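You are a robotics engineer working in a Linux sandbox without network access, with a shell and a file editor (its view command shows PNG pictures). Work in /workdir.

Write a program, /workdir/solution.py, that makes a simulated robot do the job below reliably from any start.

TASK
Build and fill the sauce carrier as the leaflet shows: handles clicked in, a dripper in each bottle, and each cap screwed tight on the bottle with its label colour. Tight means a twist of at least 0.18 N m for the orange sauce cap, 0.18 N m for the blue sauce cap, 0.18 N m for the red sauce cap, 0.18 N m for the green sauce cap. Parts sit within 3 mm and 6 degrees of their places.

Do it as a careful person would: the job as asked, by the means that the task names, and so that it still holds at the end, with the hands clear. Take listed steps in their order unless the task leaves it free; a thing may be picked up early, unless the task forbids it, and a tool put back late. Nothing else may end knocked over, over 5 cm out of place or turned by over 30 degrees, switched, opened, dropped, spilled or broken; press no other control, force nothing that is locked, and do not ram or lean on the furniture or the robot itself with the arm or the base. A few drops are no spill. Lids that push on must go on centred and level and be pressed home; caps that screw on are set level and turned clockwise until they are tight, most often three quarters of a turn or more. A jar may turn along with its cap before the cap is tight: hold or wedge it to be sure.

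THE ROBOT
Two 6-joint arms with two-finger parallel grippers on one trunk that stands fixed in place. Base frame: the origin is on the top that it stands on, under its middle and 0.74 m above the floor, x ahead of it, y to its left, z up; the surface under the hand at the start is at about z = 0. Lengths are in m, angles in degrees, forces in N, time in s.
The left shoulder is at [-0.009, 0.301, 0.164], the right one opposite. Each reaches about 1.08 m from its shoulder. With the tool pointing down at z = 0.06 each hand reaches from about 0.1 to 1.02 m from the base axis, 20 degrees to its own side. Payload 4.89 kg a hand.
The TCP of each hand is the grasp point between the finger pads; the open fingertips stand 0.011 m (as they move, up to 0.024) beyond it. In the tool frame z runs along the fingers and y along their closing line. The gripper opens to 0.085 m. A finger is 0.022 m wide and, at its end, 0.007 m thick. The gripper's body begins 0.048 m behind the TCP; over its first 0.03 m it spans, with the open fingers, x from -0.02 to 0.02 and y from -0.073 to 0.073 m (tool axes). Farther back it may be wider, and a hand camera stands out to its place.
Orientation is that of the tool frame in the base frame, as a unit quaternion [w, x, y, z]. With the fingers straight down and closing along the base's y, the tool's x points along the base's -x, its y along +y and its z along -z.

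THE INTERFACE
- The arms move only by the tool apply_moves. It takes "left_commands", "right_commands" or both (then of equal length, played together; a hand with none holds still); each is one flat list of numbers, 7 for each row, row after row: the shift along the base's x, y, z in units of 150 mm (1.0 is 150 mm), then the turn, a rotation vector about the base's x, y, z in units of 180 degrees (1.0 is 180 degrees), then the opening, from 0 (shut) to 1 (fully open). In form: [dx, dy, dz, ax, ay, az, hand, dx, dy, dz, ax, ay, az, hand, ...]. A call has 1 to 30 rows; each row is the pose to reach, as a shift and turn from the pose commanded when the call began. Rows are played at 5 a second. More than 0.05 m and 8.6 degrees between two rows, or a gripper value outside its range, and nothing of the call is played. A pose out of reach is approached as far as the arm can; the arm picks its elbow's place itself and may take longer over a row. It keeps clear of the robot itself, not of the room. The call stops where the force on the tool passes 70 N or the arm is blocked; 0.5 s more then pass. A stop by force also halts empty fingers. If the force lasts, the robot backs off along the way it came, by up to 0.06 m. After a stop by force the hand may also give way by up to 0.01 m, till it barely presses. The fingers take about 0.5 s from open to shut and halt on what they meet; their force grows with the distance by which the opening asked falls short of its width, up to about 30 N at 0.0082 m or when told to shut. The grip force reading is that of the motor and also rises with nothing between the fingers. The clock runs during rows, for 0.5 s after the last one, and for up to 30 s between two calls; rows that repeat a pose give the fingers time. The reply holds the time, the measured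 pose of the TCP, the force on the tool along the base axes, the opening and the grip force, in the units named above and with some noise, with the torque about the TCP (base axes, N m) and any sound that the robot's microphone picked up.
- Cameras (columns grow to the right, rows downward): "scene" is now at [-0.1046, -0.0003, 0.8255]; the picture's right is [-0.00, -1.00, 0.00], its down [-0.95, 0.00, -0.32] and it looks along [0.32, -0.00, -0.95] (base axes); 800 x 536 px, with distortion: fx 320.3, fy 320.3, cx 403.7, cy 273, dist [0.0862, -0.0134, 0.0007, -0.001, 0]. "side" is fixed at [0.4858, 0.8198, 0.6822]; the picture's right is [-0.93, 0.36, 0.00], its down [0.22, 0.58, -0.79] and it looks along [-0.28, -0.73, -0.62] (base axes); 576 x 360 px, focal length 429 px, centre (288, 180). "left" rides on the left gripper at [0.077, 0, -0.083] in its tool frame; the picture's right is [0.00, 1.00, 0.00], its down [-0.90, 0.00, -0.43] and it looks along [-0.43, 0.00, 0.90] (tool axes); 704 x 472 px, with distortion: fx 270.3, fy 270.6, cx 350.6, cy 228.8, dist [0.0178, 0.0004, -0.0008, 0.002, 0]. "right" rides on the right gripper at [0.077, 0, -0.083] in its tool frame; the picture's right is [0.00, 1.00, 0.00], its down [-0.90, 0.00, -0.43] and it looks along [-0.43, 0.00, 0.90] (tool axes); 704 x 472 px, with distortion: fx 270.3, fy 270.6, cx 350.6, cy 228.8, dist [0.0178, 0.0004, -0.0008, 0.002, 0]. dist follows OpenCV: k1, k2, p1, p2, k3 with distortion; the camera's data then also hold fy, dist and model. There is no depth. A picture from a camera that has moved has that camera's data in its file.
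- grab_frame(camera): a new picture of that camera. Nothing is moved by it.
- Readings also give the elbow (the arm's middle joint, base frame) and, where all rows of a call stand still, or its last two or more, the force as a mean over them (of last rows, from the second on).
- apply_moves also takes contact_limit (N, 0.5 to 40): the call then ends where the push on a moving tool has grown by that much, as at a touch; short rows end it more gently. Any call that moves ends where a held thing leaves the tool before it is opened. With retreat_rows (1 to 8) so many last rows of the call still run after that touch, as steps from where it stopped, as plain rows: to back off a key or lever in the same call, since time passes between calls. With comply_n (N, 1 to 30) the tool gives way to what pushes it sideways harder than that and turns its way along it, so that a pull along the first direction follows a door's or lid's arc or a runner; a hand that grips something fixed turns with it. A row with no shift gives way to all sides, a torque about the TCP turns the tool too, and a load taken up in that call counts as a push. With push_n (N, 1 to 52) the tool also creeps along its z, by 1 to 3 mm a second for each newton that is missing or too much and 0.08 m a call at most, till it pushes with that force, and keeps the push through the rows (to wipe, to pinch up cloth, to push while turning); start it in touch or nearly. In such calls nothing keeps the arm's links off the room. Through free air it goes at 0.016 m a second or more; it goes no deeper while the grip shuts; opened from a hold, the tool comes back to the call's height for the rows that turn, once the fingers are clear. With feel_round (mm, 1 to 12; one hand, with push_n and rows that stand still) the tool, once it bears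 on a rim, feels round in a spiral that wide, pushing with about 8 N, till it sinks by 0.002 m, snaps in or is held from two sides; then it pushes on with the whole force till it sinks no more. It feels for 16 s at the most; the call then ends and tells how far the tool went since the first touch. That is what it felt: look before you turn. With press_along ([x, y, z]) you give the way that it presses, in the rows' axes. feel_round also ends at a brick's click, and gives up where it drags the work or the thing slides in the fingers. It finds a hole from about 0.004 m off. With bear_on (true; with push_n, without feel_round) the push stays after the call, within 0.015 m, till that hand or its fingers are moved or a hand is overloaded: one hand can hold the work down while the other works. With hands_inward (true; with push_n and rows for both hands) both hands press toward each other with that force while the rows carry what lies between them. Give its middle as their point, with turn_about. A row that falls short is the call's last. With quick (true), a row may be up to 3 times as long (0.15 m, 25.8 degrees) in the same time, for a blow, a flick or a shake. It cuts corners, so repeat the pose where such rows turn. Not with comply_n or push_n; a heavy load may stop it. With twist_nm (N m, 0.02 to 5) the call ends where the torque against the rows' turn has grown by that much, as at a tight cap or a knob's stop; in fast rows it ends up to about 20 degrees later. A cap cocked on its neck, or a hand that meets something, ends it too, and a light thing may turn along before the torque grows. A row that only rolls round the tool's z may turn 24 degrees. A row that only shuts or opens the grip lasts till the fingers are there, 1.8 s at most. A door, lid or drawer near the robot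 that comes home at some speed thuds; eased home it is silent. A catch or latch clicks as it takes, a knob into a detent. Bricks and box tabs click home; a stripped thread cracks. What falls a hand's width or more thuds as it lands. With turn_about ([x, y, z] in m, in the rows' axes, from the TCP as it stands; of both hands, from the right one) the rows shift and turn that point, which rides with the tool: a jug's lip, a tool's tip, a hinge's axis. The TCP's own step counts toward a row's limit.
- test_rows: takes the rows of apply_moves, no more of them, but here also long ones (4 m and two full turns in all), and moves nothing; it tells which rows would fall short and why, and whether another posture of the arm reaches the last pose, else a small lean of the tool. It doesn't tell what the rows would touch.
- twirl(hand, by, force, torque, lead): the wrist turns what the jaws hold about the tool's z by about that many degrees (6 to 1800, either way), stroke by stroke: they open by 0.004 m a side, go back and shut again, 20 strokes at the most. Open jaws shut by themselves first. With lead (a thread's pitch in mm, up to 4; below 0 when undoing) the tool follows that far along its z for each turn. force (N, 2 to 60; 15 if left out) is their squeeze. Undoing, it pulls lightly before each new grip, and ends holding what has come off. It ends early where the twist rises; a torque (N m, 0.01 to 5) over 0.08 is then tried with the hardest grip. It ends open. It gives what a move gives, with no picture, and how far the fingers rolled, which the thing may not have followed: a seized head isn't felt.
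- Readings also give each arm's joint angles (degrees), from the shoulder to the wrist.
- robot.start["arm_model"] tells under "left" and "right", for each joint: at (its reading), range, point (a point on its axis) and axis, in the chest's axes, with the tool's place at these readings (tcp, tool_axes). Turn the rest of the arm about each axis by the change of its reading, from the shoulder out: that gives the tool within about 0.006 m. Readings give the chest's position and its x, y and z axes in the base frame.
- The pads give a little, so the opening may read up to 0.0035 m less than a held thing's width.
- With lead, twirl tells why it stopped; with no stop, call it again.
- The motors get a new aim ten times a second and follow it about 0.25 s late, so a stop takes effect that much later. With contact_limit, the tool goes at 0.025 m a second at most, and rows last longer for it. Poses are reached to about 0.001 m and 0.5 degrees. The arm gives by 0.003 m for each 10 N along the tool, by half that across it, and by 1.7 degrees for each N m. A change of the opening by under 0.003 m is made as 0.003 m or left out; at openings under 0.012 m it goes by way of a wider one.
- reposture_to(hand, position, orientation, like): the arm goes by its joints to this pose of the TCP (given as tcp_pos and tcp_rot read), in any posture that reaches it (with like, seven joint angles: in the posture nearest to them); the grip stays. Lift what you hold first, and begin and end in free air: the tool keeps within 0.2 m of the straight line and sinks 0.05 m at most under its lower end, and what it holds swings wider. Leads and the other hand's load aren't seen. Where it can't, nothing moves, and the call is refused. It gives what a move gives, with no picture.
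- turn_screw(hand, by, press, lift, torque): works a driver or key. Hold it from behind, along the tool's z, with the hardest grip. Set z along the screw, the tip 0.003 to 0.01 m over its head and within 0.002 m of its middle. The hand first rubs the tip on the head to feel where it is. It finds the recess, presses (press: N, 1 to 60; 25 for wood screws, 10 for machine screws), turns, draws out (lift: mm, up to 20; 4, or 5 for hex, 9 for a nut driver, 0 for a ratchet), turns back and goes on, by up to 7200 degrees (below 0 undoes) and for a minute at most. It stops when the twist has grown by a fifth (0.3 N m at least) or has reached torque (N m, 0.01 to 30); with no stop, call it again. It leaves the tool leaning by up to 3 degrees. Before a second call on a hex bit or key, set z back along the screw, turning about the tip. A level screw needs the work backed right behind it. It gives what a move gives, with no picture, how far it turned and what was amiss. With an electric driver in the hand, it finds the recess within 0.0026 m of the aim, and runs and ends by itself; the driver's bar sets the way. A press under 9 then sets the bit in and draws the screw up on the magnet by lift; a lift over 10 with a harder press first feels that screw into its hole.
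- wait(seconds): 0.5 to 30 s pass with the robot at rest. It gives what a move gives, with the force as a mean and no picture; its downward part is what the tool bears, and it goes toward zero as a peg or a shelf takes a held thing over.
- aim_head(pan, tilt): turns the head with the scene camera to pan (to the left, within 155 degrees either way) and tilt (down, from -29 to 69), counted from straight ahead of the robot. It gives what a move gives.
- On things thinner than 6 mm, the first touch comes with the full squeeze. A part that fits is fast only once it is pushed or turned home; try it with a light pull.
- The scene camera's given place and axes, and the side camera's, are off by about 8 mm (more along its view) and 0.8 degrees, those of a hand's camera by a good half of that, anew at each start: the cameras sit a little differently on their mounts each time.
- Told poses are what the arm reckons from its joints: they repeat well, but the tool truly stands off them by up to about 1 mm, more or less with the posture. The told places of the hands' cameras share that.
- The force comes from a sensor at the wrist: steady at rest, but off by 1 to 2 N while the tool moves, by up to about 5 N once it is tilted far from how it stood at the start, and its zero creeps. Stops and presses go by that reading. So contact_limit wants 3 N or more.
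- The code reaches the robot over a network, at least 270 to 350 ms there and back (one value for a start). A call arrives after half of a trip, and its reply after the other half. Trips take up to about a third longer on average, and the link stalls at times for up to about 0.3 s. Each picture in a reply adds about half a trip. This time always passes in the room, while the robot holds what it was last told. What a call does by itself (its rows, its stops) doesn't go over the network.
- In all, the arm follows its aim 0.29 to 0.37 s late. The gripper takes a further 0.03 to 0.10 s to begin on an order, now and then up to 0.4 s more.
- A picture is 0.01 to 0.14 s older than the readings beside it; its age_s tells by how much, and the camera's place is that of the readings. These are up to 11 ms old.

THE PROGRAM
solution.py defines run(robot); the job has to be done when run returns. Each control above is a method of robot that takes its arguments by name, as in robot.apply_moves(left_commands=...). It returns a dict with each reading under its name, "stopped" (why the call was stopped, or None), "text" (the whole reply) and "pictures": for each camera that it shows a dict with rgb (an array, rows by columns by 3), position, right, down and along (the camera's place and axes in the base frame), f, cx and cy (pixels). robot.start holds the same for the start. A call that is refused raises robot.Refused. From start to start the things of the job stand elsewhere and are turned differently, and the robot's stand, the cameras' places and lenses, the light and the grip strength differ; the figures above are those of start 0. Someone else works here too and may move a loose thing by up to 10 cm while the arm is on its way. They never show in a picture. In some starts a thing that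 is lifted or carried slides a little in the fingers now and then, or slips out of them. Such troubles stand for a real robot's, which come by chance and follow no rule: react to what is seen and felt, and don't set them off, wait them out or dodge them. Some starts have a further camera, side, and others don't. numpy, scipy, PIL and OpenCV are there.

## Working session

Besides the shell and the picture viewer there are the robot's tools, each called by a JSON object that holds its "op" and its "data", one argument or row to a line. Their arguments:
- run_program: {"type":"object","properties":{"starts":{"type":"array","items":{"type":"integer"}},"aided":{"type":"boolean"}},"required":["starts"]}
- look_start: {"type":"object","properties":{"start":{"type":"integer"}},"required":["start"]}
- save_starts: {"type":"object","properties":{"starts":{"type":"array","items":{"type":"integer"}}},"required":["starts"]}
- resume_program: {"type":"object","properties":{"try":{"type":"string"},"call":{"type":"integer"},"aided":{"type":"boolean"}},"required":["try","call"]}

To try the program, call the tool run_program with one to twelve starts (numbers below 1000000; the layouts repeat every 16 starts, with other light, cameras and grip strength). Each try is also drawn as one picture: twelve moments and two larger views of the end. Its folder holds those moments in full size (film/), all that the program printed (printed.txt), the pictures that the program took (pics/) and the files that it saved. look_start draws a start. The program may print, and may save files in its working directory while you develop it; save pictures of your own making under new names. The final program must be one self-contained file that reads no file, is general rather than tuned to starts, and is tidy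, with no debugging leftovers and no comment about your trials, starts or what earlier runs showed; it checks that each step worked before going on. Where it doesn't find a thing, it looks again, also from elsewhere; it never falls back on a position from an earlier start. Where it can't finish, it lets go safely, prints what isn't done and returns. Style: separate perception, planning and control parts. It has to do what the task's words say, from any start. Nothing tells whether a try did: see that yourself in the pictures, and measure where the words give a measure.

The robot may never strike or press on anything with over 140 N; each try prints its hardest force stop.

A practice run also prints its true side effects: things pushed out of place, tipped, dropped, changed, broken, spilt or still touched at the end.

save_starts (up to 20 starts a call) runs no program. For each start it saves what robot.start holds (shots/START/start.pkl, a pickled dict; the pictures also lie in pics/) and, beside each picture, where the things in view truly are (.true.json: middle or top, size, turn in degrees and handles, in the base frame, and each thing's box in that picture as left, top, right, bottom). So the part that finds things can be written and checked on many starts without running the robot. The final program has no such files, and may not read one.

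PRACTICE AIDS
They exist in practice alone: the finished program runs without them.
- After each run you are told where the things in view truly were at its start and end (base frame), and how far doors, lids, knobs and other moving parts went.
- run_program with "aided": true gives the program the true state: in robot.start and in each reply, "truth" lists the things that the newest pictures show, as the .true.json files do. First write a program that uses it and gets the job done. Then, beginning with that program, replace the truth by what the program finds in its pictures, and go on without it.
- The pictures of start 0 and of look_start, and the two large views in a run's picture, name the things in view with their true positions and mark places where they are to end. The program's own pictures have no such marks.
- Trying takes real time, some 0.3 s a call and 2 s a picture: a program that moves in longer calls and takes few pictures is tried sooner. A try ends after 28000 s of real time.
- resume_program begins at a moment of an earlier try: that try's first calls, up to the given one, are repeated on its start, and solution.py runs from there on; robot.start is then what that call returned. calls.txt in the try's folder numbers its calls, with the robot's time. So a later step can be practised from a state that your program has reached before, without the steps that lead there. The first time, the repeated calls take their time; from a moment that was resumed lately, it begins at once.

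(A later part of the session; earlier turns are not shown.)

```bash
cd /workdir && cat src/d_vision.py src/e_finding.py
```

```text
# ======================================================================================
# Perception: pictures, and fitting a shape's edges to them
# ======================================================================================

NOMINAL_MOUNT = shift([0.077, 0, -0.083]) @ turn(Y * -25.5 * DEG) @ turn(Z * 90 * DEG)

# Ranges of hue (degrees), saturation and brightness (relative to the picture's).
COLOUR_RANGES = {
    "walnut": ((-25, 30), (0.10, 0.62), (0.2, 0.95)),
    "slate": ((130, 260), (0.02, 0.42), (0.5, 1.6)),
    "white": ((0, 360), (0, 0.32), (0.72, 9)),
    "wood": ((18, 44), (0.25, 0.9), (0.45, 1.7)),
    "brass": ((37, 65), (0.08, 0.8), (0.85, 9)),
    "orange": ((15, 38), (0.2, 0.92), (0.5, 9)),
    "red": ((-15, 21), (0.4, 1), (0.35, 9)),
    "green": ((43, 165), (0.16, 1), (0.3, 9)),
    "blue": ((200, 245), (0.3, 1), (0.25, 9)),
}


def sample(image, pixels, method=cv2.INTER_LINEAR):
    """Reads an image at any array of (column, row) positions; outside it reads zero."""
    count = pixels[..., 0].size
    padded = np.zeros((count // 1024 + 1, 1024, 2), np.float32)
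    padded.reshape(-1, 2)[:count] = pixels.reshape(-1, 2)
    values = cv2.remap(image, padded, None, method).reshape(padded.size // 2, -1)
    return values[:count].reshape(pixels.shape[:-1] + image.shape[2:])


def trust_in(contrast):
    return contrast ** 2 / (contrast ** 2 + 0.04 ** 2)


class Picture:
    """What a camera delivered: its lens, and the edges and colours in the image."""

    def __init__(self, frame):
        self.focal = np.array([frame["f"], frame.get("fy", frame["f"])])
        self.centre = np.array([frame["cx"], frame["cy"]])
        self.distortion = np.asarray(frame.get("dist", np.zeros(5)), float)
        self.rgb = cv2.GaussianBlur(np.asarray(frame["rgb"], np.float32), (0, 0), 0.7)
        self.size = np.array(self.rgb.shape[1::-1])
        self.slopes = [cv2.Scharr(self.rgb, -1, *order, scale=1 / 32) for order in ((1, 0), (0, 1))]
        self.level = cv2.GaussianBlur(self.rgb.mean(axis=2), (0, 0), 4) + 40

    def pixels_of(self, local):
        """Projects points that are given in the camera's frame."""
        depth = np.maximum(local[..., 2], 0.005)
        x, y = local[..., 0] / depth, local[..., 1] / depth
        k1, k2, p1, p2, _ = self.distortion
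        r2 = np.minimum(x * x + y * y, 3.5)
        scale = 1 + k1 * r2 + k2 * r2 * r2 + np.clip(2 * p1 * y + 2 * p2 * x, -0.1, 0.1)
        return np.stack([x * scale + p2 * r2, y * scale + p1 * r2], -1) * self.focal + self.centre

    def edge_strength(self, pixels, normals):
        """The change of colour per pixel across and along the given edges."""
        dx, dy = (sample(slope, pixels, cv2.INTER_CUBIC) for slope in self.slopes)
        nx, ny = normals[..., :1], normals[..., 1:]
        return length(dx * nx + dy * ny), length(dy * nx - dx * ny)

    def edges(self):
        """The pixels on edges, with the edges' directions and how far they are trusted."""
        dx, dy = self.slopes
        xx, xy, yy = (np.einsum("ijk,ijk->ij", *pair) for pair in ((dx, dx), (dx, dy), (dy, dy)))
        contrast = np.sqrt(np.hypot(xx - yy, 2 * xy)) / self.level
        strong = contrast > 0.015
        pixels = np.argwhere(strong)[:, ::-1]
        angles = 0.5 * np.arctan2(2 * xy[strong], (xx - yy)[strong])
        across = np.c_[np.cos(angles), np.sin(angles)]
        peak = contrast[strong] >= np.maximum(sample(contrast, pixels + across),
                                              sample(contrast, pixels - across))
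        return pixels[peak], angles[peak] + np.pi / 2, trust_in(contrast[strong][peak])

    @cached_property
    def nearness(self):
        """How near an edge lies, by coarseness (0 to 3), direction (0 to 7), row and column."""
        pixels, angles, trust = self.edges()
        maps = np.zeros((4, 8, *self.size[::-1]), np.uint8)
        for index in range(8):
            lines = np.zeros(self.size[::-1], np.float32)
            apart = np.abs(wrapped(2 * angles - index * np.pi / 4)) / 2
            lines[pixels[:, 1], pixels[:, 0]] = trust * np.clip(2 - apart / (15 * DEG), 0, 1)
            fine = cv2.convertScaleAbs(cv2.GaussianBlur(lines, (0, 0), 1.6), alpha=4 * 255)
            for coarseness, size in enumerate((1, 3, 7, 15)):
                maps[coarseness, index] = cv2.dilate(fine, np.ones((size, size), np.uint8))
        return maps

    def rough_support(self, points, tangents, poses_in_camera, coarseness=0):
        """How well edges back up each outline point (columns) in each of many poses (rows)."""
        pixels = self.pixels_of(apply(poses_in_camera, points))
        along = self.pixels_of(apply(poses_in_camera, points + MM * tangents)) - pixels
        direction = np.round(np.arctan2(along[..., 1], along[..., 0]) * 8 / np.pi).astype(int) % 8
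        column, row = np.moveaxis(np.clip(np.round(pixels), 0, self.size - 1).astype(int), -1, 0)
        return self.nearness[coarseness, direction, row, column] / 255, pixels

    @cached_property
    def colour_masks(self):
        hue, saturation, value = cv2.split(cv2.cvtColor(self.rgb, cv2.COLOR_RGB2HSV))
        value /= np.percentile(value[::4, ::4], 70)
        return {name: ((hue - h0) % 360 <= h1 - h0) & (s0 <= saturation) & (saturation <= s1)
                & (v0 <= value) & (value <= v1)
                for name, ((h0, h1), (s0, s1), (v0, v1)) in COLOUR_RANGES.items()}

    def has_colour(self, colours, pixels):
        mask = np.any([self.colour_masks[colour] for colour in colours], axis=0)
        return sample(mask.astype(np.uint8), pixels, cv2.INTER_NEAREST) > 0


@dataclass
class View:
    """A picture, its camera's pose, and the (shape, pose) pairs known to be in the way."""
    picture: Picture
    pose: np.ndarray
    screens: tuple = ()

    @property
    def eye(self):
        return self.pose[:3, 3]

    def past(self, things):
        """The same view, with these things in the way too."""
        screens = [(thing.kind.shape, thing.pose) for thing in things]
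        return View(self.picture, self.pose, (*self.screens, *screens))

    def project(self, points):
        return self.picture.pixels_of(apply(inverse(self.pose), points))

    def shows(self, points, border=3):
        """Which points lie inside the picture and behind none of its screens."""
        pixels = self.project(points)
        seen = np.all((pixels >= border) & (pixels < self.picture.size - border), axis=-1)
        seen &= (points - self.eye) @ self.pose[:3, 2] > 0.02
        short_of_points = points + 2.5 * MM * unit(self.eye - points)
        for shape, pose in self.screens:
            back = inverse(pose)
            seen[seen] = ~shape.hides(apply(back, self.eye), apply(back, short_of_points[seen]), MM)
        return seen

    @cached_property
    def open_pixels(self):
        """A map of the pixels that no screen covers, for quick tests. Flat screens don't count."""
        mask = np.ones(self.picture.size[::-1], np.uint8)
        for shape, pose in self.screens:
            for corners in (apply(pose, solid.corners) for solid in shape.solids):
                if corners[:, 2].max() > 0.025 and ((corners - self.eye) @ self.pose[:3, 2]).max() > 0:
                    pixels = np.clip(self.project(corners), -2e4, 2e4).astype(np.int32)
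                    cv2.fillConvexPoly(mask, cv2.convexHull(pixels), 0)
        return mask

    def share(self, values, pixels, least=0.6):
        """The mean of each row's values at open pixels; it fades as fewer than `least` are open."""
        seen = sample(self.open_pixels, pixels, cv2.INTER_NEAREST)
        return (values * seen).mean(axis=-1) / np.maximum(seen.mean(axis=-1), least)


class EdgeMatch:
    """The edges that one view shows near the outline of one shape."""

    STEP = 0.5

    def __init__(self, view, shape, pose, spread_px):
        points, tangents = shape.outline(apply(inverse(pose), view.eye))
        seen = view.shows(apply(pose, points))
        self.picture, self.points, self.spread = view.picture, points[seen], spread_px
        self.in_sight = seen.mean()
        self.pixels = view.project(apply(pose, self.points))
        along = view.project(apply(pose, self.points + tangents[seen] * shape.spacing)) - self.pixels
        self.weights = np.minimum(length(along) / 3, 1)
        self.normals = unit(along[:, ::-1] * [-1, 1])
        reach = np.ceil(2.5 * spread_px) + 1
        steps = np.arange(-reach, reach + self.STEP, self.STEP)
        probes = self.pixels[:, None] + steps[:, None] * self.normals[:, None]
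        across, beside = view.picture.edge_strength(probes, self.normals[:, None])
        before, here, after = across[:, :-2], across[:, 1:-1], across[:, 2:]
        peak = (here > before) & (here >= after) & (here > 2 * beside[:, 1:-1])
        bend = np.where(peak, before - 2 * here + after, -1)
        self.offsets = steps[1:-1] + peak * self.STEP * 0.5 * (before - after) / bend
        self.trust = trust_in(peak * here / sample(view.picture.level, self.pixels)[:, None])

    def moved(self, pose_in_camera):
        """How far each outline point moves across its edge if the shape has this pose."""
        pixels = self.picture.pixels_of(apply(pose_in_camera, self.points))
        return np.sum((pixels - self.pixels) * self.normals, axis=1)

    def pull(self, moved=0.0):
        """For each point: how far the likely edge lies off, and how well it is supported."""
        gaps = self.offsets - np.reshape(moved, (-1, 1))
        likelihood = self.trust * np.exp(-0.5 * (gaps / self.spread) ** 2)
        sharp = likelihood ** 2
        return (sharp * gaps).sum(axis=1) / (sharp.sum(axis=1) + 1e-12), likelihood.max(axis=1)

    @cached_property
    def support(self):
        """The share of the outline in sight that lies on edges."""
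        return self.weights @ self.pull()[1] / max(self.weights.sum(), 1)


def fit_edges(pairs, poses_in_camera, sigmas, spreads_px=(4, 2, 1.2, 0.8)):
    """Finds the parameters that lay the shapes' outlines onto the edges in their views.

    `pairs` lists (view, shape); `poses_in_camera(parameters)` gives a pose for each pair;
    `sigmas` tells how far each parameter is expected to stray from zero.
    """
    sigmas = np.asarray(sigmas, float)
    free = np.diag(sigmas)[sigmas > 0]
    state = np.zeros(len(free))
    for spread in spreads_px:
        matches = [EdgeMatch(view, shape, view.pose @ pose, spread)
                   for (view, shape), pose in zip(pairs, poses_in_camera(state @ free))]
        probes = [poses_in_camera(state @ free + 0.01 * direction) for direction in free]
        slopes = [np.stack([match.moved(probe[index]) / 0.01 for probe in probes], axis=1)
                  for index, match in enumerate(matches)]
        step = np.zeros(len(free))
        for _ in range(6):
            normal, gradient = np.eye(len(free)), -(state + step)
            for match, slope in zip(matches, slopes):
                gaps, support = match.pull(slope @ step)
                weights = match.weights * support / (support + 0.3)
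                normal += slope.T @ (slope * weights[:, None])
                gradient += slope.T @ (gaps * weights)
            step += np.linalg.solve(normal, gradient)
        state += step
    return state @ free


def measure_mount(pictures):
    """Finds where a hand's camera sits on the tool, from the open fingers in its pictures."""
    offsets = grid(np.arange(-12, 12.1, 1.2), np.arange(-12, 12.1, 1.2), np.arange(-24, 24.1, 2))
    mounts = NOMINAL_MOUNT @ shift(offsets * MM)
    sketch = OPEN_FINGERS.points[::2], OPEN_FINGERS.tangents[::2]
    support = sum(picture.rough_support(*sketch, inverse(mounts))[0].mean(axis=1) for picture in pictures)
    pairs = [(View(picture, np.eye(4)), OPEN_FINGERS) for picture in pictures]
    fits = []
    for rough in mounts[np.argsort(-support)[:5]]:
        step = fit_edges(pairs, lambda step: [inverse(nudged(rough, step))] * len(pairs),
                         [2 * MM] * 3 + [0.5 * DEG] * 3)
        fits.append(nudged(rough, step))
    return max(fits, key=lambda fit: sum(EdgeMatch(*pair, inverse(fit), 1).support for pair in pairs))


# ======================================================================================
# Perception: finding things and keeping track of them
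# ======================================================================================

SIGHT = 0.52
QUICK_SEARCH, THOROUGH_SEARCH = 1.2e5, 2e6


@lru_cache(maxsize=None)
def sketch_of(shape, direction):
    """About eighty outline points and their tangents, as seen from this direction."""
    points, tangents = shape.outline(shape.middle + 0.35 * unit(np.array(direction, float)))
    chosen = np.unique(np.linspace(0, len(points) - 1, 80).astype(int))
    return points[chosen], tangents[chosen]


def colour_share(view, kind, colours, poses):
    pixels = view.project(apply(poses, kind.skin * MM))
    return view.share(view.picture.has_colour(colours, pixels), pixels)


def rough_scores(view, kind, colours, poses, coarseness):
    """How well colours and edges agree with a thing in each of the poses."""
    scores = colour_share(view, kind, colours, poses)
    scores[scores < 0.55] = 0
    eyes = apply(inverse(poses), [view.eye])[:, 0]
    directions = np.round(3 * unit(eyes - kind.shape.middle))
    for direction in np.unique(directions[scores > 0], axis=0):
        alike = np.all(directions == direction, axis=1) & (scores > 0)
        scores[alike] *= view.share(*view.picture.rough_support(
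            *sketch_of(kind.shape, tuple(direction)), inverse(view.pose) @ poses[alike], coarseness))
    return scores


def likely_poses(view, kind, colours, rest, area, floor_at, effort):
    """Searches an area (middle, radius), coarse to fine, for things in one resting pose.

    The best poses come first. None come if it would take more than `effort` trials.
    """
    radius = length(apply(rest, kind.shape.corners)[:, :2]).max()
    on_end = abs(rest[2, 2]) > 0.99
    coarsest = int(np.clip(np.round(np.log2(radius / 0.02)), 1, 3))
    step = 2 * MM * 2 ** coarsest
    yaws = np.arange(0, 2 * np.pi / (len(kind.spins) if on_end else 1), step / radius)
    turns = not (kind.is_round and on_end)
    span = step * np.arange(-(area[1] // step), area[1] // step + 1)
    places = grid(span, span, [0]) + area[0] * [1, 1, 0]
    places = places[length(places - view.eye) < SIGHT]
    around = np.r_[0.2 * circle(4), 0.6 * circle(6)] * radius + apply(rest, kind.skin * MM)[:, 2].mean() * Z
    pixels = view.project(places[:, None] + around)
    places = places[view.share(view.picture.has_colour(colours, pixels), pixels) > 0]
    states = (places[:, None] + np.outer(yaws if turns else [0], Z)).reshape(-1, 3)
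    for coarseness in range(coarsest, -1, -1):
        if not 0 < len(states) < effort:
            return np.zeros((0, 4, 4))
        poses = standing(np.c_[states[:, :2], floor_at(states)], states[:, 2]) @ rest
        scores = np.concatenate([rough_scores(view, kind, colours, poses[first:first + 20000], coarseness)
                                 for first in range(0, len(poses), 20000)])
        kept = np.argsort(-scores)[:min(1000, np.sum(scores > 0.3 * kind.least_support))]
        halves = np.array([-0.5, 0.5]) * MM * 2 ** coarseness
        states = (states[kept, None] + grid(halves, halves, halves / radius if turns else [0])).reshape(-1, 3)
    return poses[kept]


def distinct(poses, points, gap, count):
    """The first few poses that put the points at least `gap` from where the earlier ones do."""
    chosen = []
    while len(poses) and len(chosen) < count:
        chosen.append(poses[0])
        poses = poses[length(apply(poses, points) - apply(poses[0], points)).max(axis=1) > gap]
    return chosen


def tint_of(view, points):
    """The logarithms of red over green and of green over blue at these points."""
    levels = np.log(sample(view.picture.rgb, view.project(points)) + 10)
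    return np.median(-np.diff(levels, axis=1), axis=0)


def sighting(view, kind, pose, least_in_sight):
    """The thing that the view shows at about this pose, or None."""
    yaw_sigma = 0 if kind.is_round and abs(pose[2, 2]) > 0.99 else 3 * DEG
    to_camera = inverse(view.pose)
    pose = nudged(pose, fit_edges([(view, kind.shape)], lambda step: [to_camera @ nudged(pose, step)],
                                  [5 * MM, 5 * MM, 0, 0, 0, yaw_sigma], (2.5, 1.4, 0.8)))
    match = EdgeMatch(view, kind.shape, pose, 1)
    skin = apply(pose, kind.skin * MM)
    skin = skin[view.shows(skin)]
    if (match.support < kind.least_support or match.in_sight < least_in_sight or len(skin) < 2
            or view.picture.has_colour(kind.colours, view.project(skin)).mean() < 0.5):
        return None
    return Thing(kind, pose, tint_of(view, skin), match.support, match.weights.sum())


def best_sighting(view, kind, poses, least_in_sight):
    seen = [sighting(view, kind, pose, least_in_sight) for pose in poses]
    return max(filter(None, seen), key=lambda thing: thing.support, default=None)


def pose_in_hand(view, kind, tool_pose, expected):
    """The held part's pose in the tool frame, as the hand's camera shows it."""
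    to_camera = inverse(view.pose) @ tool_pose

    def slid(steps):
        return shift(steps[..., :3] + 0.015 * Z) @ turn(steps[..., 3:]) @ shift(-0.015 * Z) @ expected

    def fitted(rough, sigma):
        step = fit_edges([(view, kind.shape)], lambda step: [to_camera @ slid(rough + step)],
                         sigma * np.array([MM, 0.2 * MM, MM, 0.2 * DEG, DEG, 0]), (2.5, 1.4, 0.9))
        return EdgeMatch(view, kind.shape, tool_pose @ slid(rough + step), 1.2).support, rough + step

    slides = grid(np.arange(-9, 9.1, 1.5) * MM, [0], np.arange(-6, 18.1, 1.5) * MM,
                  [0], np.arange(-24, 24.1, 1.5) * DEG, [0])
    points, tangents = kind.shape.outline(inverse(to_camera @ expected)[:3, 3])
    rough = view.share(*view.picture.rough_support(points[::2], tangents[::2], to_camera @ slid(slides)), 0.3)
    support, step = fitted(np.zeros(6), 0.3)
    for other_support, other_step in (fitted(slide, 2) for slide in slides[np.argsort(-rough)[:4]]):
        if other_support > support + 0.06:
            support, step = other_support, other_step
    return slid(step * [1, 0, 1, 0, 1, 0])


def plate_is_behind(view, base):
    """Whether the brass plate shows on the base's far edge, so that its pose is half a turn off."""
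    plate = grid(np.linspace(-40, 40, 9), (-43, -40), [13]) * MM
    strips = [apply(base.pose, plate * [1, sign, 1]) for sign in (1, -1)]
    if min(view.shows(strip).mean() for strip in strips) < 0.8:
        return False
    front, back = (np.median(sample(view.picture.rgb, view.project(strip))[:, 1]) for strip in strips)
    return back > 1.2 * front


class Scene:
    """What is known of the things on the table."""

    def __init__(self):
        self.things = []

    @property
    def fitted(self):
        return [thing for thing in self.things if thing.state == FITTED]

    def all_of(self, *kinds):
        return [thing for thing in self.things if thing.kind in kinds]

    def sure_of(self, *kinds):
        return [thing for thing in self.all_of(*kinds) if not thing.doubted]

    def besides(self, *things):
        return [thing for thing in self.all_of(*FIXTURES) + self.sure_of(*PARTS) if thing not in things]

    def missing(self, *kinds):
        return [kind for kind in kinds if len(self.sure_of(kind)) < kind.count]

    def floor_at(self, places):
        heights = np.zeros(len(places))
        for tray in self.all_of(BLUE_TRAY, WHITE_TRAY):
            local = apply(inverse(tray.pose), places * [1, 1, 0] + TRAY_FLOOR * Z)
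            heights[tray.kind.shape.bounds.distance(local) < 0] = TRAY_FLOOR
        return heights

    def move(self, thing, pose):
        """Notes a thing's new pose. What is fitted to the base goes along with it."""
        for rider in self.fitted if thing.kind is BASE else ():
            rider.pose = pose @ inverse(thing.pose) @ rider.pose
        thing.pose = pose

    def haunts(self, kind):
        """The areas (middle, radius) where missing things of this kind are most likely."""
        lost = [(thing.middle, 0.13) for thing in self.all_of(kind) if thing.doubted]
        if len(self.all_of(kind)) == kind.count:
            return lost
        return [(apply(tray.pose, np.array([x, y, 0]) * MM), radius * MM)
                for tray in self.all_of(kind.tray) for x, y, radius in kind.tray_places] + lost

    def update(self, view, kinds=KINDS, widen=0.0):
        """Checks the loose things that the view should show, and searches it for missing ones."""
        for kind in kinds:
            for thing in self.all_of(kind):
                if thing.state == LOOSE:
                    self.check(view, thing)
            self._tell_sauces_apart(kind)
            for middle, radius in self.haunts(kind):
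                self._search(view, kind, (middle, radius + widen), THOROUGH_SEARCH)
            if kind.tray is None:
                self._search(view, kind, (view.eye, SIGHT), THOROUGH_SEARCH if widen else QUICK_SEARCH)
        for base in self.all_of(BASE):
            if not self.fitted and plate_is_behind(view, base):
                base.pose = base.pose @ turn(np.pi * Z)

    def check(self, view, thing, close_up=False):
        """Corrects the thing's pose from the view, or marks it as doubted. True if it is seen."""
        view, pose, kind = view.past(self.besides(thing)), thing.pose, thing.kind
        distance = length(thing.middle - view.eye)
        in_sight = EdgeMatch(view, kind.shape, pose, 1).in_sight if distance < SIGHT else 0
        if in_sight < kind.least_in_sight and not close_up:
            return False
        sunk = self.floor_at(thing.middle[None])[0] - thing.corners[:, 2].min()
        sunk *= kind in PARTS and thing.state == LOOSE
        tries = np.r_[[0 * Z], circle(4) * 5 * MM][:5 if close_up else 1] + sunk * Z
        seen = best_sighting(view, kind, shift(tries) @ pose, 0.15 if close_up else kind.least_in_sight)
        if seen is None:
            in_plain_view = distance < 0.8 * SIGHT and in_sight > kind.least_in_sight + 0.15
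            thing.doubted |= (close_up or in_plain_view) and thing.state == LOOSE
            return False
        if close_up or abs(sunk) > MM or seen.extent > 0.85 * thing.extent:
            self.move(thing, seen.pose)
            thing.tint, thing.extent = seen.tint, seen.extent
        thing.doubted = False
        return True

    def _search(self, view, kind, area, effort):
        floor_at = self.floor_at if kind in PARTS else lambda places: np.zeros(len(places))
        for rest in kind.resting_poses:
            if not self.missing(kind):
                return
            found = {thing.sauce for thing in self.sure_of(kind)}
            colours = [colour for colour, sauce in zip(kind.colours, SAUCES) if sauce not in found]
            clear_view = view.past(self.besides())
            poses = likely_poses(clear_view, kind, colours, rest, area, floor_at, effort)
            seen = []
            for spot in distinct(poses, [kind.shape.middle], 0.02, kind.count + 2):
                nearby = poses[length(apply(poses - spot, [kind.shape.middle])[:, 0]) <= 0.02]
                tries = distinct(nearby, kind.shape.bounds.corners, 4 * MM, 3)
                seen.append(best_sighting(clear_view, kind, tries, kind.least_in_sight))
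            for thing in sorted(filter(None, seen), key=lambda thing: -thing.support):
                self._add(thing)

    def _add(self, new):
        rivals = self.besides() if new.kind in PARTS else self.sure_of(*FIXTURES)
        rivals = [thing for thing in rivals if not (new.upright and thing.kind is new.kind.tray)]
        if not self.missing(new.kind) or any(new.overlaps(thing) for thing in rivals):
            return
        alike = self.all_of(new.kind)
        stale = [thing for thing in alike if thing.doubted]
        if len(alike) == new.kind.count or any(new.overlaps(thing) for thing in stale):
            self.things.remove(min(stale, key=lambda thing: length(thing.middle - new.middle)))
        self.things.append(new)
        self._tell_sauces_apart(new.kind)

    def _tell_sauces_apart(self, kind):
        things = self.sure_of(kind)
        if kind.tints and things:
            unlike = cdist([thing.tint for thing in things], kind.tints, "sqeuclidean")
            for row, column in zip(*linear_sum_assignment(unlike)):
                things[row].sauce = SAUCES[column]
```

```bash
cd /workdir && cat src/f_arm.py src/g_plans.py
```

```text
# ======================================================================================
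# Planning: the arms and the room that they need
# ======================================================================================

TOOL_DOWN = turn(Y * np.pi)
CRUISE = 0.42
BERTH = 0.02
TRAVEL_WEIGHTS = np.array([0.6, 1, 1, 0.33, 0.33, 0.2])

# A capsule is a row of seven numbers: two end points and a radius.
CAMERA_POLE = np.array([[0, 0, 0, 0, 0, 0.075, 0.058], [-0.1, 0, 0.11, 0.055, 0, 0.11, 0.033],
                        [-0.01, 0, 0.12, -0.17, 0, 0.85, 0.03]])
HAND_CAPSULES = np.array([[-0.03, 0, -0.1, 0.08, 0, -0.1, 0.036], [0, -0.05, -0.055, 0, 0.05, -0.055, 0.04],
                          [0, -0.04, -0.01, 0, 0.04, -0.01, 0.03]])


class Linkage:
    """One arm, elbow up and wrist outward.

    A posture is the arm's heading, the reach and height of the wrist from the shoulder, and the
    tool's pitch, roll and spin from straight down. The methods take and give stacks of them.
    """

    UPPER_ARM, FOREARM, OFFSET, WRIST, TOOL = 0.425, 0.392, 0.134, 0.1, 0.242
    LOW = np.array([-168 * DEG, 0.06, -0.1, -100 * DEG, -72 * DEG, -172 * DEG])
    HIGH = np.array([168 * DEG, 0.92, 0.47, 100 * DEG, 72 * DEG, 172 * DEG])
    COLUMN, HOUSING, UPPER, ELBOW, LOWER = range(5)

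    def __init__(self, shoulder):
        self.shoulder = np.asarray(shoulder, float)
        self.outward = np.sign(shoulder[1])

    def _angles(self, postures):
        """The upper arm's angle from upright, and the elbow's bend."""
        reach, height, pitch = postures.T[1:4]
        out, up = reach - self.WRIST * np.cos(pitch), height + self.WRIST * np.sin(pitch)
        excess = out ** 2 + up ** 2 - self.UPPER_ARM ** 2 - self.FOREARM ** 2
        bend = np.arccos(np.clip(excess / (2 * self.UPPER_ARM * self.FOREARM), -1, 1))
        lead = np.arctan2(self.FOREARM * np.sin(bend), self.UPPER_ARM + self.FOREARM * np.cos(bend))
        return np.arctan2(out, up) - lead, bend

    def _wrists(self, postures):
        heading, reach, height = postures.T[:3, :, None]
        ahead = np.cos(heading) * X + np.sin(heading) * Y
        aside = self.outward * np.cross(ahead, Z)
        return self.shoulder + reach * ahead + self.OFFSET * aside + height * Z, ahead, aside

    def poses(self, postures):
        turned = Rotation.from_rotvec(postures[:, :1] * Z) * Rotation.from_euler("YXZ", postures[:, 3:])
        return shift(self._wrists(postures)[0]) @ turn(turned.as_rotvec()) @ TOOL_DOWN @ shift(self.TOOL * Z)

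    def postures(self, poses):
        """The nearest posture for each tool pose; `allows` tells whether it is a real one."""
        x, y, z = (poses[:, :3, 3] - self.TOOL * poses[:, :3, 2] - self.shoulder).T
        reach = np.sqrt(np.maximum(x * x + y * y - self.OFFSET ** 2, 0))
        heading = wrapped(np.arctan2(y, x) + self.outward * np.arctan2(self.OFFSET, reach))
        local = turn(-heading[:, None] * Z) @ poses @ TOOL_DOWN
        return np.c_[heading, reach, z, np.arctan2(local[:, 0, 2], local[:, 2, 2]),
                     np.arcsin(np.clip(-local[:, 1, 2], -1, 1)), np.arctan2(local[:, 1, 0], local[:, 1, 1])]

    def allows(self, postures):
        upper, bend = self._angles(postures)
        wrist_bend = upper + bend - postures[:, 3]
        return (np.all((postures >= self.LOW) & (postures <= self.HIGH), axis=1)
                & (np.abs(upper) < 90 * DEG) & (bend > 20 * DEG) & (bend < 160 * DEG)
                & (wrist_bend > -60 * DEG) & (wrist_bend < 265 * DEG))

    def capsules(self, postures):
        """Column, shoulder housing, upper arm, elbow, forearm and three wrist links, by posture."""
        wrist, ahead, aside = self._wrists(postures)
        upper, pitch = self._angles(postures)[0][:, None], postures[:, 3:4]
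        shoulder, tool = self.shoulder + 0 * wrist, self.poses(postures)[:, :3, 2]
        elbow = shoulder + self.UPPER_ARM * (np.sin(upper) * ahead + np.cos(upper) * Z)
        knuckle = wrist - self.WRIST * (np.cos(pitch) * ahead - np.sin(pitch) * Z)
        links = [(shoulder - 0.16 * Z, shoulder + 0.02 * Z, 0.063),
                 (shoulder + 0.038 * aside, shoulder + 0.158 * aside, 0.06),
                 (shoulder + 0.138 * aside, elbow + 0.138 * aside, 0.05),
                 (elbow + 0.027 * aside, elbow + 0.147 * aside, 0.055),
                 (elbow + 0.007 * aside, knuckle - 0.127 * aside, 0.04),
                 (knuckle - 0.147 * aside, knuckle, 0.041), (knuckle, wrist, 0.043),
                 (wrist - 0.02 * tool, wrist + 0.14 * tool, 0.041)]
        return np.stack([np.c_[start, end, np.full(len(end), radius)] for start, end, radius in links], axis=1)


def beads(capsules, count):
    """Spheres (x, y, z, radius) along capsules; the capsules' axis of the array becomes theirs."""
    first, last = capsules[..., [0, 1, 2, 6]], capsules[..., 3:]
    return np.concatenate(list(np.linspace(first, last, count)), axis=-2)


def capsule_gaps(spheres, capsules):
    """By posture, the least gap between any of its spheres and any of its capsules."""
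    axes = capsules[..., None, :, 3:6] - capsules[..., None, :, :3]
    offsets = spheres[..., None, :3] - capsules[..., None, :, :3]
    along = np.clip(np.sum(offsets * axes, axis=-1) / np.sum(axes * axes, axis=-1), 0, 1)
    gaps = length(offsets - along[..., None] * axes) - spheres[..., 3:] - capsules[..., None, :, 6]
    return gaps.min(axis=(1, 2))


def shape_of(capsules):
    shape = Shape()
    for capsule in capsules:
        axis, radius = capsule[3:6] - capsule[:3], capsule[6] / MM
        frame = shift(capsule[:3]) @ turn(Rotation.align_vectors([axis], [Z])[0].as_rotvec())
        shape.lathe([(-0.7 * radius, radius), (length(axis) / MM + 0.7 * radius, radius)], frame)
    return shape


@lru_cache(maxsize=None)
def hand_spheres(width):
    """Spheres that fill the fingers, the palm and the camera's housings, in the tool frame."""
    spheres = []
    for box in hand_shape(width).solids + CAMERA_HOUSINGS.solids:
        size = box.high - box.low
        counts = np.ceil(size / np.clip(1.4 * size.min(), 0.008, 0.021)).astype(int)
        middles = box.low + (grid(*map(np.arange, counts)) + 0.5) * size / counts
        spheres.append(np.c_[middles, np.full(len(middles), 0.35 * length(size / counts))])
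    return np.vstack(spheres)


@dataclass
class Room:
    """What one arm has to keep clear of: things, capsules, and the planes round its work."""
    linkage: Linkage
    things: list
    capsules: np.ndarray
    floor: float
    wall: float
    ceiling = 0.68
    robot_berth = 0.031

    def gaps_to_things(self, spheres):
        gaps = np.full(spheres.shape[:-1], 2 * BERTH)
        for thing in self.things:
            shape = thing.kind.shape
            extent = length(shape.bounds.high - shape.middle)
            near = length(spheres[..., :3] - thing.middle) - spheres[..., 3] < extent + gaps
            local = apply(inverse(thing.pose), spheres[near, :3])
            nearer = shape.bounds.distance(local) - spheres[near, 3] < gaps[near]
            near[near] = nearer
            if nearer.any():
                gaps[near] = np.minimum(gaps[near], shape.distance(local[nearer]) - spheres[near, 3])
        return gaps.min(axis=-1)

    def clearance(self, postures, width, load=np.zeros((0, 3))):
        """By posture, the least gap round the arm, the hand and the points of its load."""
        result = np.full(len(postures), -1.0)
        allowed = self.linkage.allows(postures)
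        if not allowed.any():
            return result
        own, poses = self.linkage.capsules(postures[allowed]), self.linkage.poses(postures[allowed])
        held = np.r_[hand_spheres(round(width, 3)), np.c_[load, np.zeros(len(load))]]
        hand = np.dstack([apply(poses, held[:, :3]), np.tile(held[:, 3], (len(poses), 1))])
        front = np.hstack([hand, beads(own[:, Linkage.LOWER + 1:], 5)])
        moving = np.hstack([front, beads(own[:, Linkage.UPPER:Linkage.LOWER + 1], 9)])
        x, _, z, radius = np.moveaxis(front, -1, 0)
        planes = np.min([z - self.floor, self.wall - x, self.ceiling - z] - radius, axis=(0, 2))
        robot = np.min([capsule_gaps(moving, self.capsules), capsule_gaps(front, own[:, :Linkage.ELBOW]),
                        capsule_gaps(hand, own[:, [Linkage.LOWER]]) + 0.01], axis=0)
        things = self.gaps_to_things(np.hstack([moving, beads(own[:, [Linkage.HOUSING]], 4)]))
        result[allowed] = np.min([planes, things, 3 * (robot - self.robot_berth)], axis=0)
        return result

    def free_headings(self, posture):
        """The range that the arm can swing through before its shoulder housing nears a thing."""
        ends = []
        for limit in Linkage.LOW[0], Linkage.HIGH[0]:
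            sweep = np.linspace(posture, np.r_[limit, posture[1:]], 80)
            gaps = self.gaps_to_things(beads(self.linkage.capsules(sweep)[:, [Linkage.HOUSING]], 4))
            ends.append(sweep[np.cumprod(gaps >= min(gaps[0], 0.6 * BERTH)).sum() - 1, 0])
        return ends

    def _waypoints(self, ends, count=160):
        """Postures to pass through: above both ends of a way, and scattered round them."""
        above = [np.r_[end[:2], height, end[3:5] * level, end[5]] for end in ends for level in (1, 0)
                 for height in (end[2] + 0.04, (end[2] + CRUISE) / 2, CRUISE)]
        low, high = ends.min(axis=0) - 0.7, ends.max(axis=0) + 0.7
        low[1:5], high[1:5] = (0.22, 0.3, 0, 0), (0.65, CRUISE + 0.01, 0, 0)
        return np.r_[np.unique(np.round(above, 3), axis=0), np.random.default_rng(0).uniform(low, high, (count, 6))]

    def route(self, start, goal, width, load=np.zeros((0, 3))):
        """The postures to go through from start to goal, or None if no free way is found.

        The way keeps a full berth, but for its ends, which may be in tight places.
        """
        ends = np.array([start, goal])
        end_gaps = self.clearance(ends, width, load)
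        extra = self._waypoints(ends)
        nodes = np.r_[ends, extra[self.clearance(extra, width, load) > min(BERTH, end_gaps.max())]]

        @lru_cache(maxsize=None)
        def is_free(a, b):
            way = np.linspace(nodes[a], nodes[b], int(costs[a, b] / 0.014))
            from_ends = cdist(way * TRAVEL_WEIGHTS, ends * TRAVEL_WEIGHTS)
            needed = np.minimum((end_gaps - 1.5 * MM + np.maximum(from_ends - 0.06, 0) / 6).min(axis=1), BERTH)
            return all(np.all(self.clearance(way[first::4], width, load) >= needed[first::4])
                       for first in (2, 0, 1, 3))

        costs = cdist(nodes * TRAVEL_WEIGHTS, nodes * TRAVEL_WEIGHTS) + 0.1
        for _ in range(500):
            totals, previous = dijkstra(costs, indices=1, return_predecessors=True)
            if np.isinf(totals[0]):
                break
            path = [0]
            while path[-1] != 1:
                path.append(previous[path[-1]])
            blocked = next((leg for leg in zip(path, path[1:]) if not is_free(*sorted(leg))), None)
            if blocked is None:
                return nodes[path[1:]]
            costs[blocked] = costs[blocked[::-1]] = 0
        return None


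# ======================================================================================
# Planning: the steps, and which hand does them how
# ======================================================================================

STAND_OFF = 0.07
LIFT = 0.06
HOVER = 0.022
FINGER_PLAY = 0.014
CAP_GRIP = 0.006


@dataclass(frozen=True)
class Seat:
    """Where the leaflet puts a part in the base's frame, and how deep it slides in (mm, degrees)."""
    kind: Kind
    place: tuple
    depth: float
    yaw: float = 0.0
    sauce: str = ""

    def __str__(self):
        return f"{self.sauce} {self.kind.name}".strip()

    def pose_on(self, base_pose):
        return base_pose @ standing(np.array(self.place) * MM, self.yaw * DEG)

    def takes(self, thing):
        return thing.kind is self.kind and thing.state == LOOSE and thing.sauce in ("", self.sauce)


CELLS = tuple(zip(SAUCES, (-85.5, -28.5, 28.5, 85.5)))
LEAFLET_STEPS = ([Seat(SLAT, (0, y, 12), 60) for y in (-30.65, 30.65)],
                 [Seat(DIVIDER, (x, 0, 12), 55, yaw=90) for x in (0, -57, 57)],
                 [Seat(BOTTLE, (x, 0, 12), 60, sauce=sauce) for sauce, x in CELLS],
                 [Seat(DRIPPER, (x, 0, 145), 9, sauce=sauce) for sauce, x in CELLS],
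                 [Seat(CAP, (x, 0, 146), 21, sauce=sauce) for sauce, x in CELLS],
                 [Seat(HANDLE, (x, 0, 53), 19) for x in (-128.4, 128.4)])
SEATS = [seat for step in LEAFLET_STEPS for seat in step]


@lru_cache(maxsize=None)
def grips_of(kind):
    """The pinch of each grip, and the tool's poses in the part's frame by grip and spin."""
    pinches, grips = [], []
    for pinch in kind.pinches:
        across = np.arctan2(-pinch.closing[0], pinch.closing[1])
        for lean in sorted({sign * lean for lean in pinch.leans for sign in (1, -1)}):
            grip = (standing(np.array(pinch.point) * MM, across) @ TOOL_DOWN @ turn(Y * lean * DEG)
                    @ shift(Z * (pinch.bite * MM - fingertip(pinch.width * MM))))
            pinches.append(pinch)
            grips.append(turn(np.outer(kind.spins, Z * DEG)) @ grip)
    return pinches, np.array(grips)


def backed_off(poses, distance=STAND_OFF):
    return poses @ shift(-distance * Z)


def raised(poses, height):
    return shift(height * Z) @ poses


@dataclass
class Transfer:
    """One hand takes a part by `grip` and sets it down at `goal @ spin`."""
    side: str
    pinch: Pinch
    grip: np.ndarray
    goal: np.ndarray
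    spin: np.ndarray
    cost: float


class Planner:
    """Chooses hands, grips, viewpoints and ways. `posture_of(side)` tells where an arm is now."""

    def __init__(self, scene, linkages, posture_of):
        self.scene, self.linkages, self.posture_of = scene, linkages, posture_of

    def room(self, side, things=None, other_parked=True):
        """The room for one arm, with the other arm parked or where it is now."""
        other = OTHER[side]
        posture = (self.parking(other) if other_parked else self.posture_of(other))[None]
        hand = apply(self.linkages[other].poses(posture)[0], HAND_CAPSULES[:, :6].reshape(-1, 3))
        capsules = np.r_[CAMERA_POLE, self.linkages[other].capsules(posture)[0],
                         np.c_[hand.reshape(-1, 6), HAND_CAPSULES[:, 6]]]
        leaflets = self.scene.all_of(LEAFLET)
        return Room(self.linkages[side], self.obstacles() if things is None else things, capsules,
                    floor=0.0 if leaflets else 0.26,
                    wall=leaflets[0].corners[:, 0].max() + 0.03 if leaflets else 0.6)

    def obstacles(self, *without):
        return [thing for thing in self.scene.things if thing.state != HELD and thing not in without]

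    def free_headings(self, side):
        return Room(self.linkages[side], self.obstacles(), CAMERA_POLE, 0, 0).free_headings(self.posture_of(side))

    def parking(self, side):
        """The posture in which an arm is least in the other's way."""
        heading = np.clip(self.linkages[side].outward * 150 * DEG, *self.free_headings(side))
        return np.array([heading, 0.36, CRUISE, 0, 0, 0])

    def station_costs(self, side, poses, lines):
        """The cost of working at each tool pose, and the postures there; infinite where it can't.

        Each of the `lines` is (things, opening, function): the function gives poses that the
        tool must be able to pass too.
        """
        linkage, (low, high) = self.linkages[side], self.free_headings(side)
        postures, gaps = linkage.postures(poses), np.full(len(poses), 0.012)
        room = self.room(side)
        for room.things, opening, passes in lines:
            for share in 0, 1, 0.3, 0.6:
                alive = gaps > MM
                if alive.any():
                    passed = linkage.postures(passes(poses[alive], share))
                    same_turn = np.abs(passed - postures[alive]).max(axis=1) < 1
                    usable = same_turn & (low <= passed[:, 0]) & (passed[:, 0] <= high)
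                    gaps[alive] = np.minimum(gaps[alive], room.clearance(passed, opening)) * usable
        tilts = np.arccos(np.clip(-poses[:, 2, 2], -1, 1))
        return np.where(gaps > MM, 1.5 * tilts + 30 * (0.012 - gaps), np.inf), postures

    def holds(self, side, kind, pose, rise, things):
        """The costs and postures, by grip and spin, of holding a part at this pose."""
        pinches, grips = grips_of(kind)
        costs, postures = np.full(grips.shape[:2], np.inf), np.zeros(grips.shape[:2] + (6,))
        for pinch in kind.pinches:
            chosen = np.array([[other is pinch] for other in pinches]) & (np.abs((pose @ grips)[..., 2, 1]) < 0.1)
            if chosen.any():
                costs[chosen], postures[chosen] = self.station_costs(side, pose @ grips[chosen], [
                    (things + [Thing(kind, pose)], pinch.width * MM + FINGER_PLAY,
                     lambda poses, share: backed_off(poses, share * STAND_OFF)),
                    (things, pinch.width * MM, lambda poses, share: raised(poses, share * rise))])
        return costs, postures

    def _best_transfer(self, kind, picks, places, goal):
        pinches, grips = grips_of(kind)
        options = []
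        for side in picks.keys() & places.keys():
            (pick_costs, starts), (place_costs, ends) = picks[side], places[side]
            travel = (length((starts - self.posture_of(side)) * TRAVEL_WEIGHTS)[:, :, None]
                      + length((starts[:, :, None] - ends[:, None]) * TRAVEL_WEIGHTS))
            costs = pick_costs[:, :, None] + 1.2 * place_costs[:, None] + 0.12 * travel
            grip, first, last = np.unravel_index(np.argmin(costs), costs.shape)
            options.append(Transfer(side, pinches[grip], grips[grip, first], goal,
                                    grips[grip, last] @ inverse(grips[grip, first]), costs.min()))
        return min((option for option in options if option.cost < np.inf), key=lambda o: o.cost, default=None)

    def _able_hands(self, kind, pose, rise, things, sides=SIDES):
        holds = {side: self.holds(side, kind, pose, rise, things) for side in sides}
        return {side: hold for side, hold in holds.items() if hold[0].min() < np.inf}

    def transfer(self, thing, goal, rise, things=None):
        """How to bring a part to its goal, or to a spot from where that can be done; else None."""
        kind, things = thing.kind, self.obstacles(thing) if things is None else things
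        picks = self._able_hands(kind, thing.pose, LIFT, things)
        places = self._able_hands(kind, goal, rise, things) if picks else {}
        direct = self._best_transfer(kind, picks, places, goal)
        if direct or not places or not kind.is_round:
            return direct
        for spot in self.free_spots(thing, (thing.middle + goal[:3, 3]) / 2):
            stops = self._able_hands(kind, spot, LIFT, things, picks.keys() | places.keys())
            first_leg = self._best_transfer(kind, picks, stops, spot)
            if first_leg and self._best_transfer(kind, stops, places, goal):
                return first_leg
        return None

    def free_spots(self, thing, near):
        """Upright poses for a part on the bare table or tray between the arms, the nearest first."""
        sides = [linkage.shoulder[1] for linkage in self.linkages.values()]
        spots = grid(np.arange(0, 0.46, 0.05), np.arange(min(sides), max(sides), 0.05), [0])
        spots[:, 2] = self.scene.floor_at(spots)
        girth = length(thing.kind.shape.corners[:, :2]).max()
        probes = spots[:, None] + np.r_[[Z * 0], circle(12), 2 * circle(12)] * girth * 0.75 + 5 * MM * Z
        free = capsule_gaps(np.c_[spots, spots[:, 2] + girth][:, None], CAMERA_POLE) > BERTH
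        for other in self.obstacles(thing):
            free &= other.distance(probes).min(axis=1) > 4 * MM
        spots = spots[free]
        return standing(spots[np.argsort(length(spots - near))[:40]])

    def turning(self, top, things):
        """The hand and the range of postures for turning a cap with its top at this point, or None."""
        options = []
        for side, linkage in self.linkages.items():
            postures = np.repeat(linkage.postures((shift(top + CAP_GRIP * Z) @ TOOL_DOWN)[None]), 35, axis=0)
            postures[:, 5] = np.linspace(165, -165, 35) * DEG
            costs, _ = self.station_costs(side, linkage.poses(postures), [
                (things, CAP_WIDTH + FINGER_PLAY, lambda poses, share: backed_off(poses, share * STAND_OFF))])
            for able, run in itertools.groupby(zip(costs < np.inf, postures), key=lambda pair: pair[0]):
                run = np.array([posture for _, posture in run])
                if able and len(run) > 9:
                    travel = length((run[0] - self.posture_of(side)) * TRAVEL_WEIGHTS)
                    options.append((travel - 0.1 * len(run), side, run))
        return min(options, key=lambda option: option[0])[1:] if options else None

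    def pressing(self, handle):
        """The hand and tool pose for pressing on a handle's grip with shut fingers, or None."""
        top = handle.pose @ shift(HANDLE.shape.bounds.high * Z)
        poses = np.array([top @ turn(Z * spin) @ TOOL_DOWN @ turn(Y * lean) @ shift(-fingertip(0) * Z)
                          for spin, lean in grid((0, 90, 180, 270), (0, 12, -12)) * DEG])
        lines = [(self.obstacles(handle), 0, lambda poses, share: backed_off(poses, share * STAND_OFF))]
        options = [(cost + 0.12 * length((posture - self.posture_of(side)) * TRAVEL_WEIGHTS), side, pose)
                   for side in SIDES for cost, posture, pose in zip(*self.station_costs(side, poses, lines), poses)]
        cost, side, pose = min(options, key=lambda option: option[0])
        return (side, pose) if cost < np.inf else None

    def can_finish_on(self, base_pose):
        """Whether the caps and handles, which need the most room, can be fitted with the base here."""
        things = self.scene.all_of(LEAFLET, BLUE_TRAY, WHITE_TRAY) + [Thing(BASE, base_pose)]
        things += [Thing(seat.kind, seat.pose_on(base_pose)) for seat in SEATS if seat.kind in (BOTTLE, CAP)]
        tops = [apply(thing.pose, CAP.shape.bounds.high * Z) for thing in things if thing.kind is CAP]
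        if not all(self.turning(top, things) for top in tops):
            return False
        seats = LEAFLET_STEPS[-1]
        return any(all(self.transfer(handle, seat.pose_on(base_pose), seat.depth * MM + HOVER, things)
                       for handle, seat in zip(handles, seats))
                   for handles in itertools.permutations(self.scene.all_of(HANDLE)))

    def base_shift(self, base):
        """The smallest slide of the base that brings all its seats within reach, or None."""
        things = self.obstacles(base)
        steps = grid(*[np.arange(-90, 91, 15) * MM] * 2, [0], [0], [0], np.arange(-60, 61, 12) * DEG)
        picks = self._able_hands(BASE, base.pose, 0, things)
        for step in steps[np.argsort(length(steps * [1, 1, 0, 0, 0, 0.09]))]:
            way = np.array([nudged(base.pose, step * share) for share in (1, 0.7, 0.4)])
            swept = apply(way, BASE.shape.points[::5])
            if all(thing.distance(swept).min() > 6 * MM for thing in things) and self.can_finish_on(way[0]):
                slide = self._best_transfer(BASE, picks, self._able_hands(BASE, way[0], 0, things), way[0])
                if slide and slide.spin[0, 0] > 0:
                    return slide
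        return None

    def viewpoints(self, target, earlier_eyes):
        """The (side, posture) pairs for a look at the target, the best first."""
        poses = np.array([standing(target, yaw) @ turn(Y * tilt) @ backed_off(TOOL_DOWN, distance) for
                          yaw, tilt, distance in grid(np.arange(12) * 30 * DEG, np.arange(-2, 3) * 18 * DEG,
                                                      (0.24, 0.32, 0.39))])
        poses = poses[poses[:, 2, 3] > 0.22]
        eyes = (poses @ NOMINAL_MOUNT)[:, :3, 3]
        spots = target + np.r_[0.02 * circle(3), 0.09 * circle(5)]
        rays = np.linspace(eyes[:, None], spots, 12)[2:-1].transpose(1, 2, 0, 3)
        rays = np.concatenate([rays, 0 * rays[..., :1]], axis=-1)
        novelty = sum(np.exp(-(length(eyes - eye) / 0.09) ** 2) for eye in earlier_eyes)
        options = []
        for side in SIDES:
            room = self.room(side)
            costs, postures = self.station_costs(side, poses, [(room.things, FULLY_OPEN, lambda poses, _: poses)])
            own = self.linkages[side].capsules(postures)[:, :Linkage.ELBOW]
            hidden = np.mean([np.min([capsule_gaps(ray, own), capsule_gaps(ray, room.capsules),
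                                      room.gaps_to_things(ray)], axis=0) < 0.005
                              for ray in rays.swapaxes(0, 1)], axis=0)
            costs = (0.3 * costs + 2 * hidden + novelty + 3 * length(eyes - target)
                     + 0.4 * length((postures - self.posture_of(side)) * TRAVEL_WEIGHTS))
            options += [(cost, side, posture) for cost, posture in zip(costs, postures) if cost < np.inf]
        return [option[1:] for option in sorted(options, key=lambda option: option[0])]

    def next_target(self, kinds, looks):
        """The spot where missing things most likely are, given the (view, target) looks so far."""
        spots = grid(np.arange(-0.15, 0.5, 0.04), np.arange(-0.6, 1.1, 0.04), [0.02])
        known = self.scene.all_of(*FIXTURES)
        anchors = [thing.middle for thing in known] or [np.array([0.3, 0.2, 0])]
        odds = np.exp(-cdist(spots, anchors).min(axis=1) / 0.3)
        sweep = 0.25
        if set(kinds) & set(FIXTURES):
            sweep = 0.14
            odds *= np.exp(-((spots[:, 0] - 0.38) / 0.2) ** 2)
            for thing in self.scene.sure_of(*FIXTURES):
                odds *= np.clip(thing.distance(spots) / 0.12, 0.02, 1)
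        for middle, radius in (haunt for kind in kinds for haunt in self.scene.haunts(kind)):
            odds += 20 * np.exp(-(length(spots - middle) / (radius + 0.05)) ** 2)
        for view, target in looks:
            apart = length(spots - target)
            odds *= 1 - 0.9 * view.shows(spots) * np.exp(-(apart / sweep) ** 4)
            odds *= 1 - 0.6 * np.exp(-(apart / 0.08) ** 2)
        return spots[np.argmax(odds)]
```

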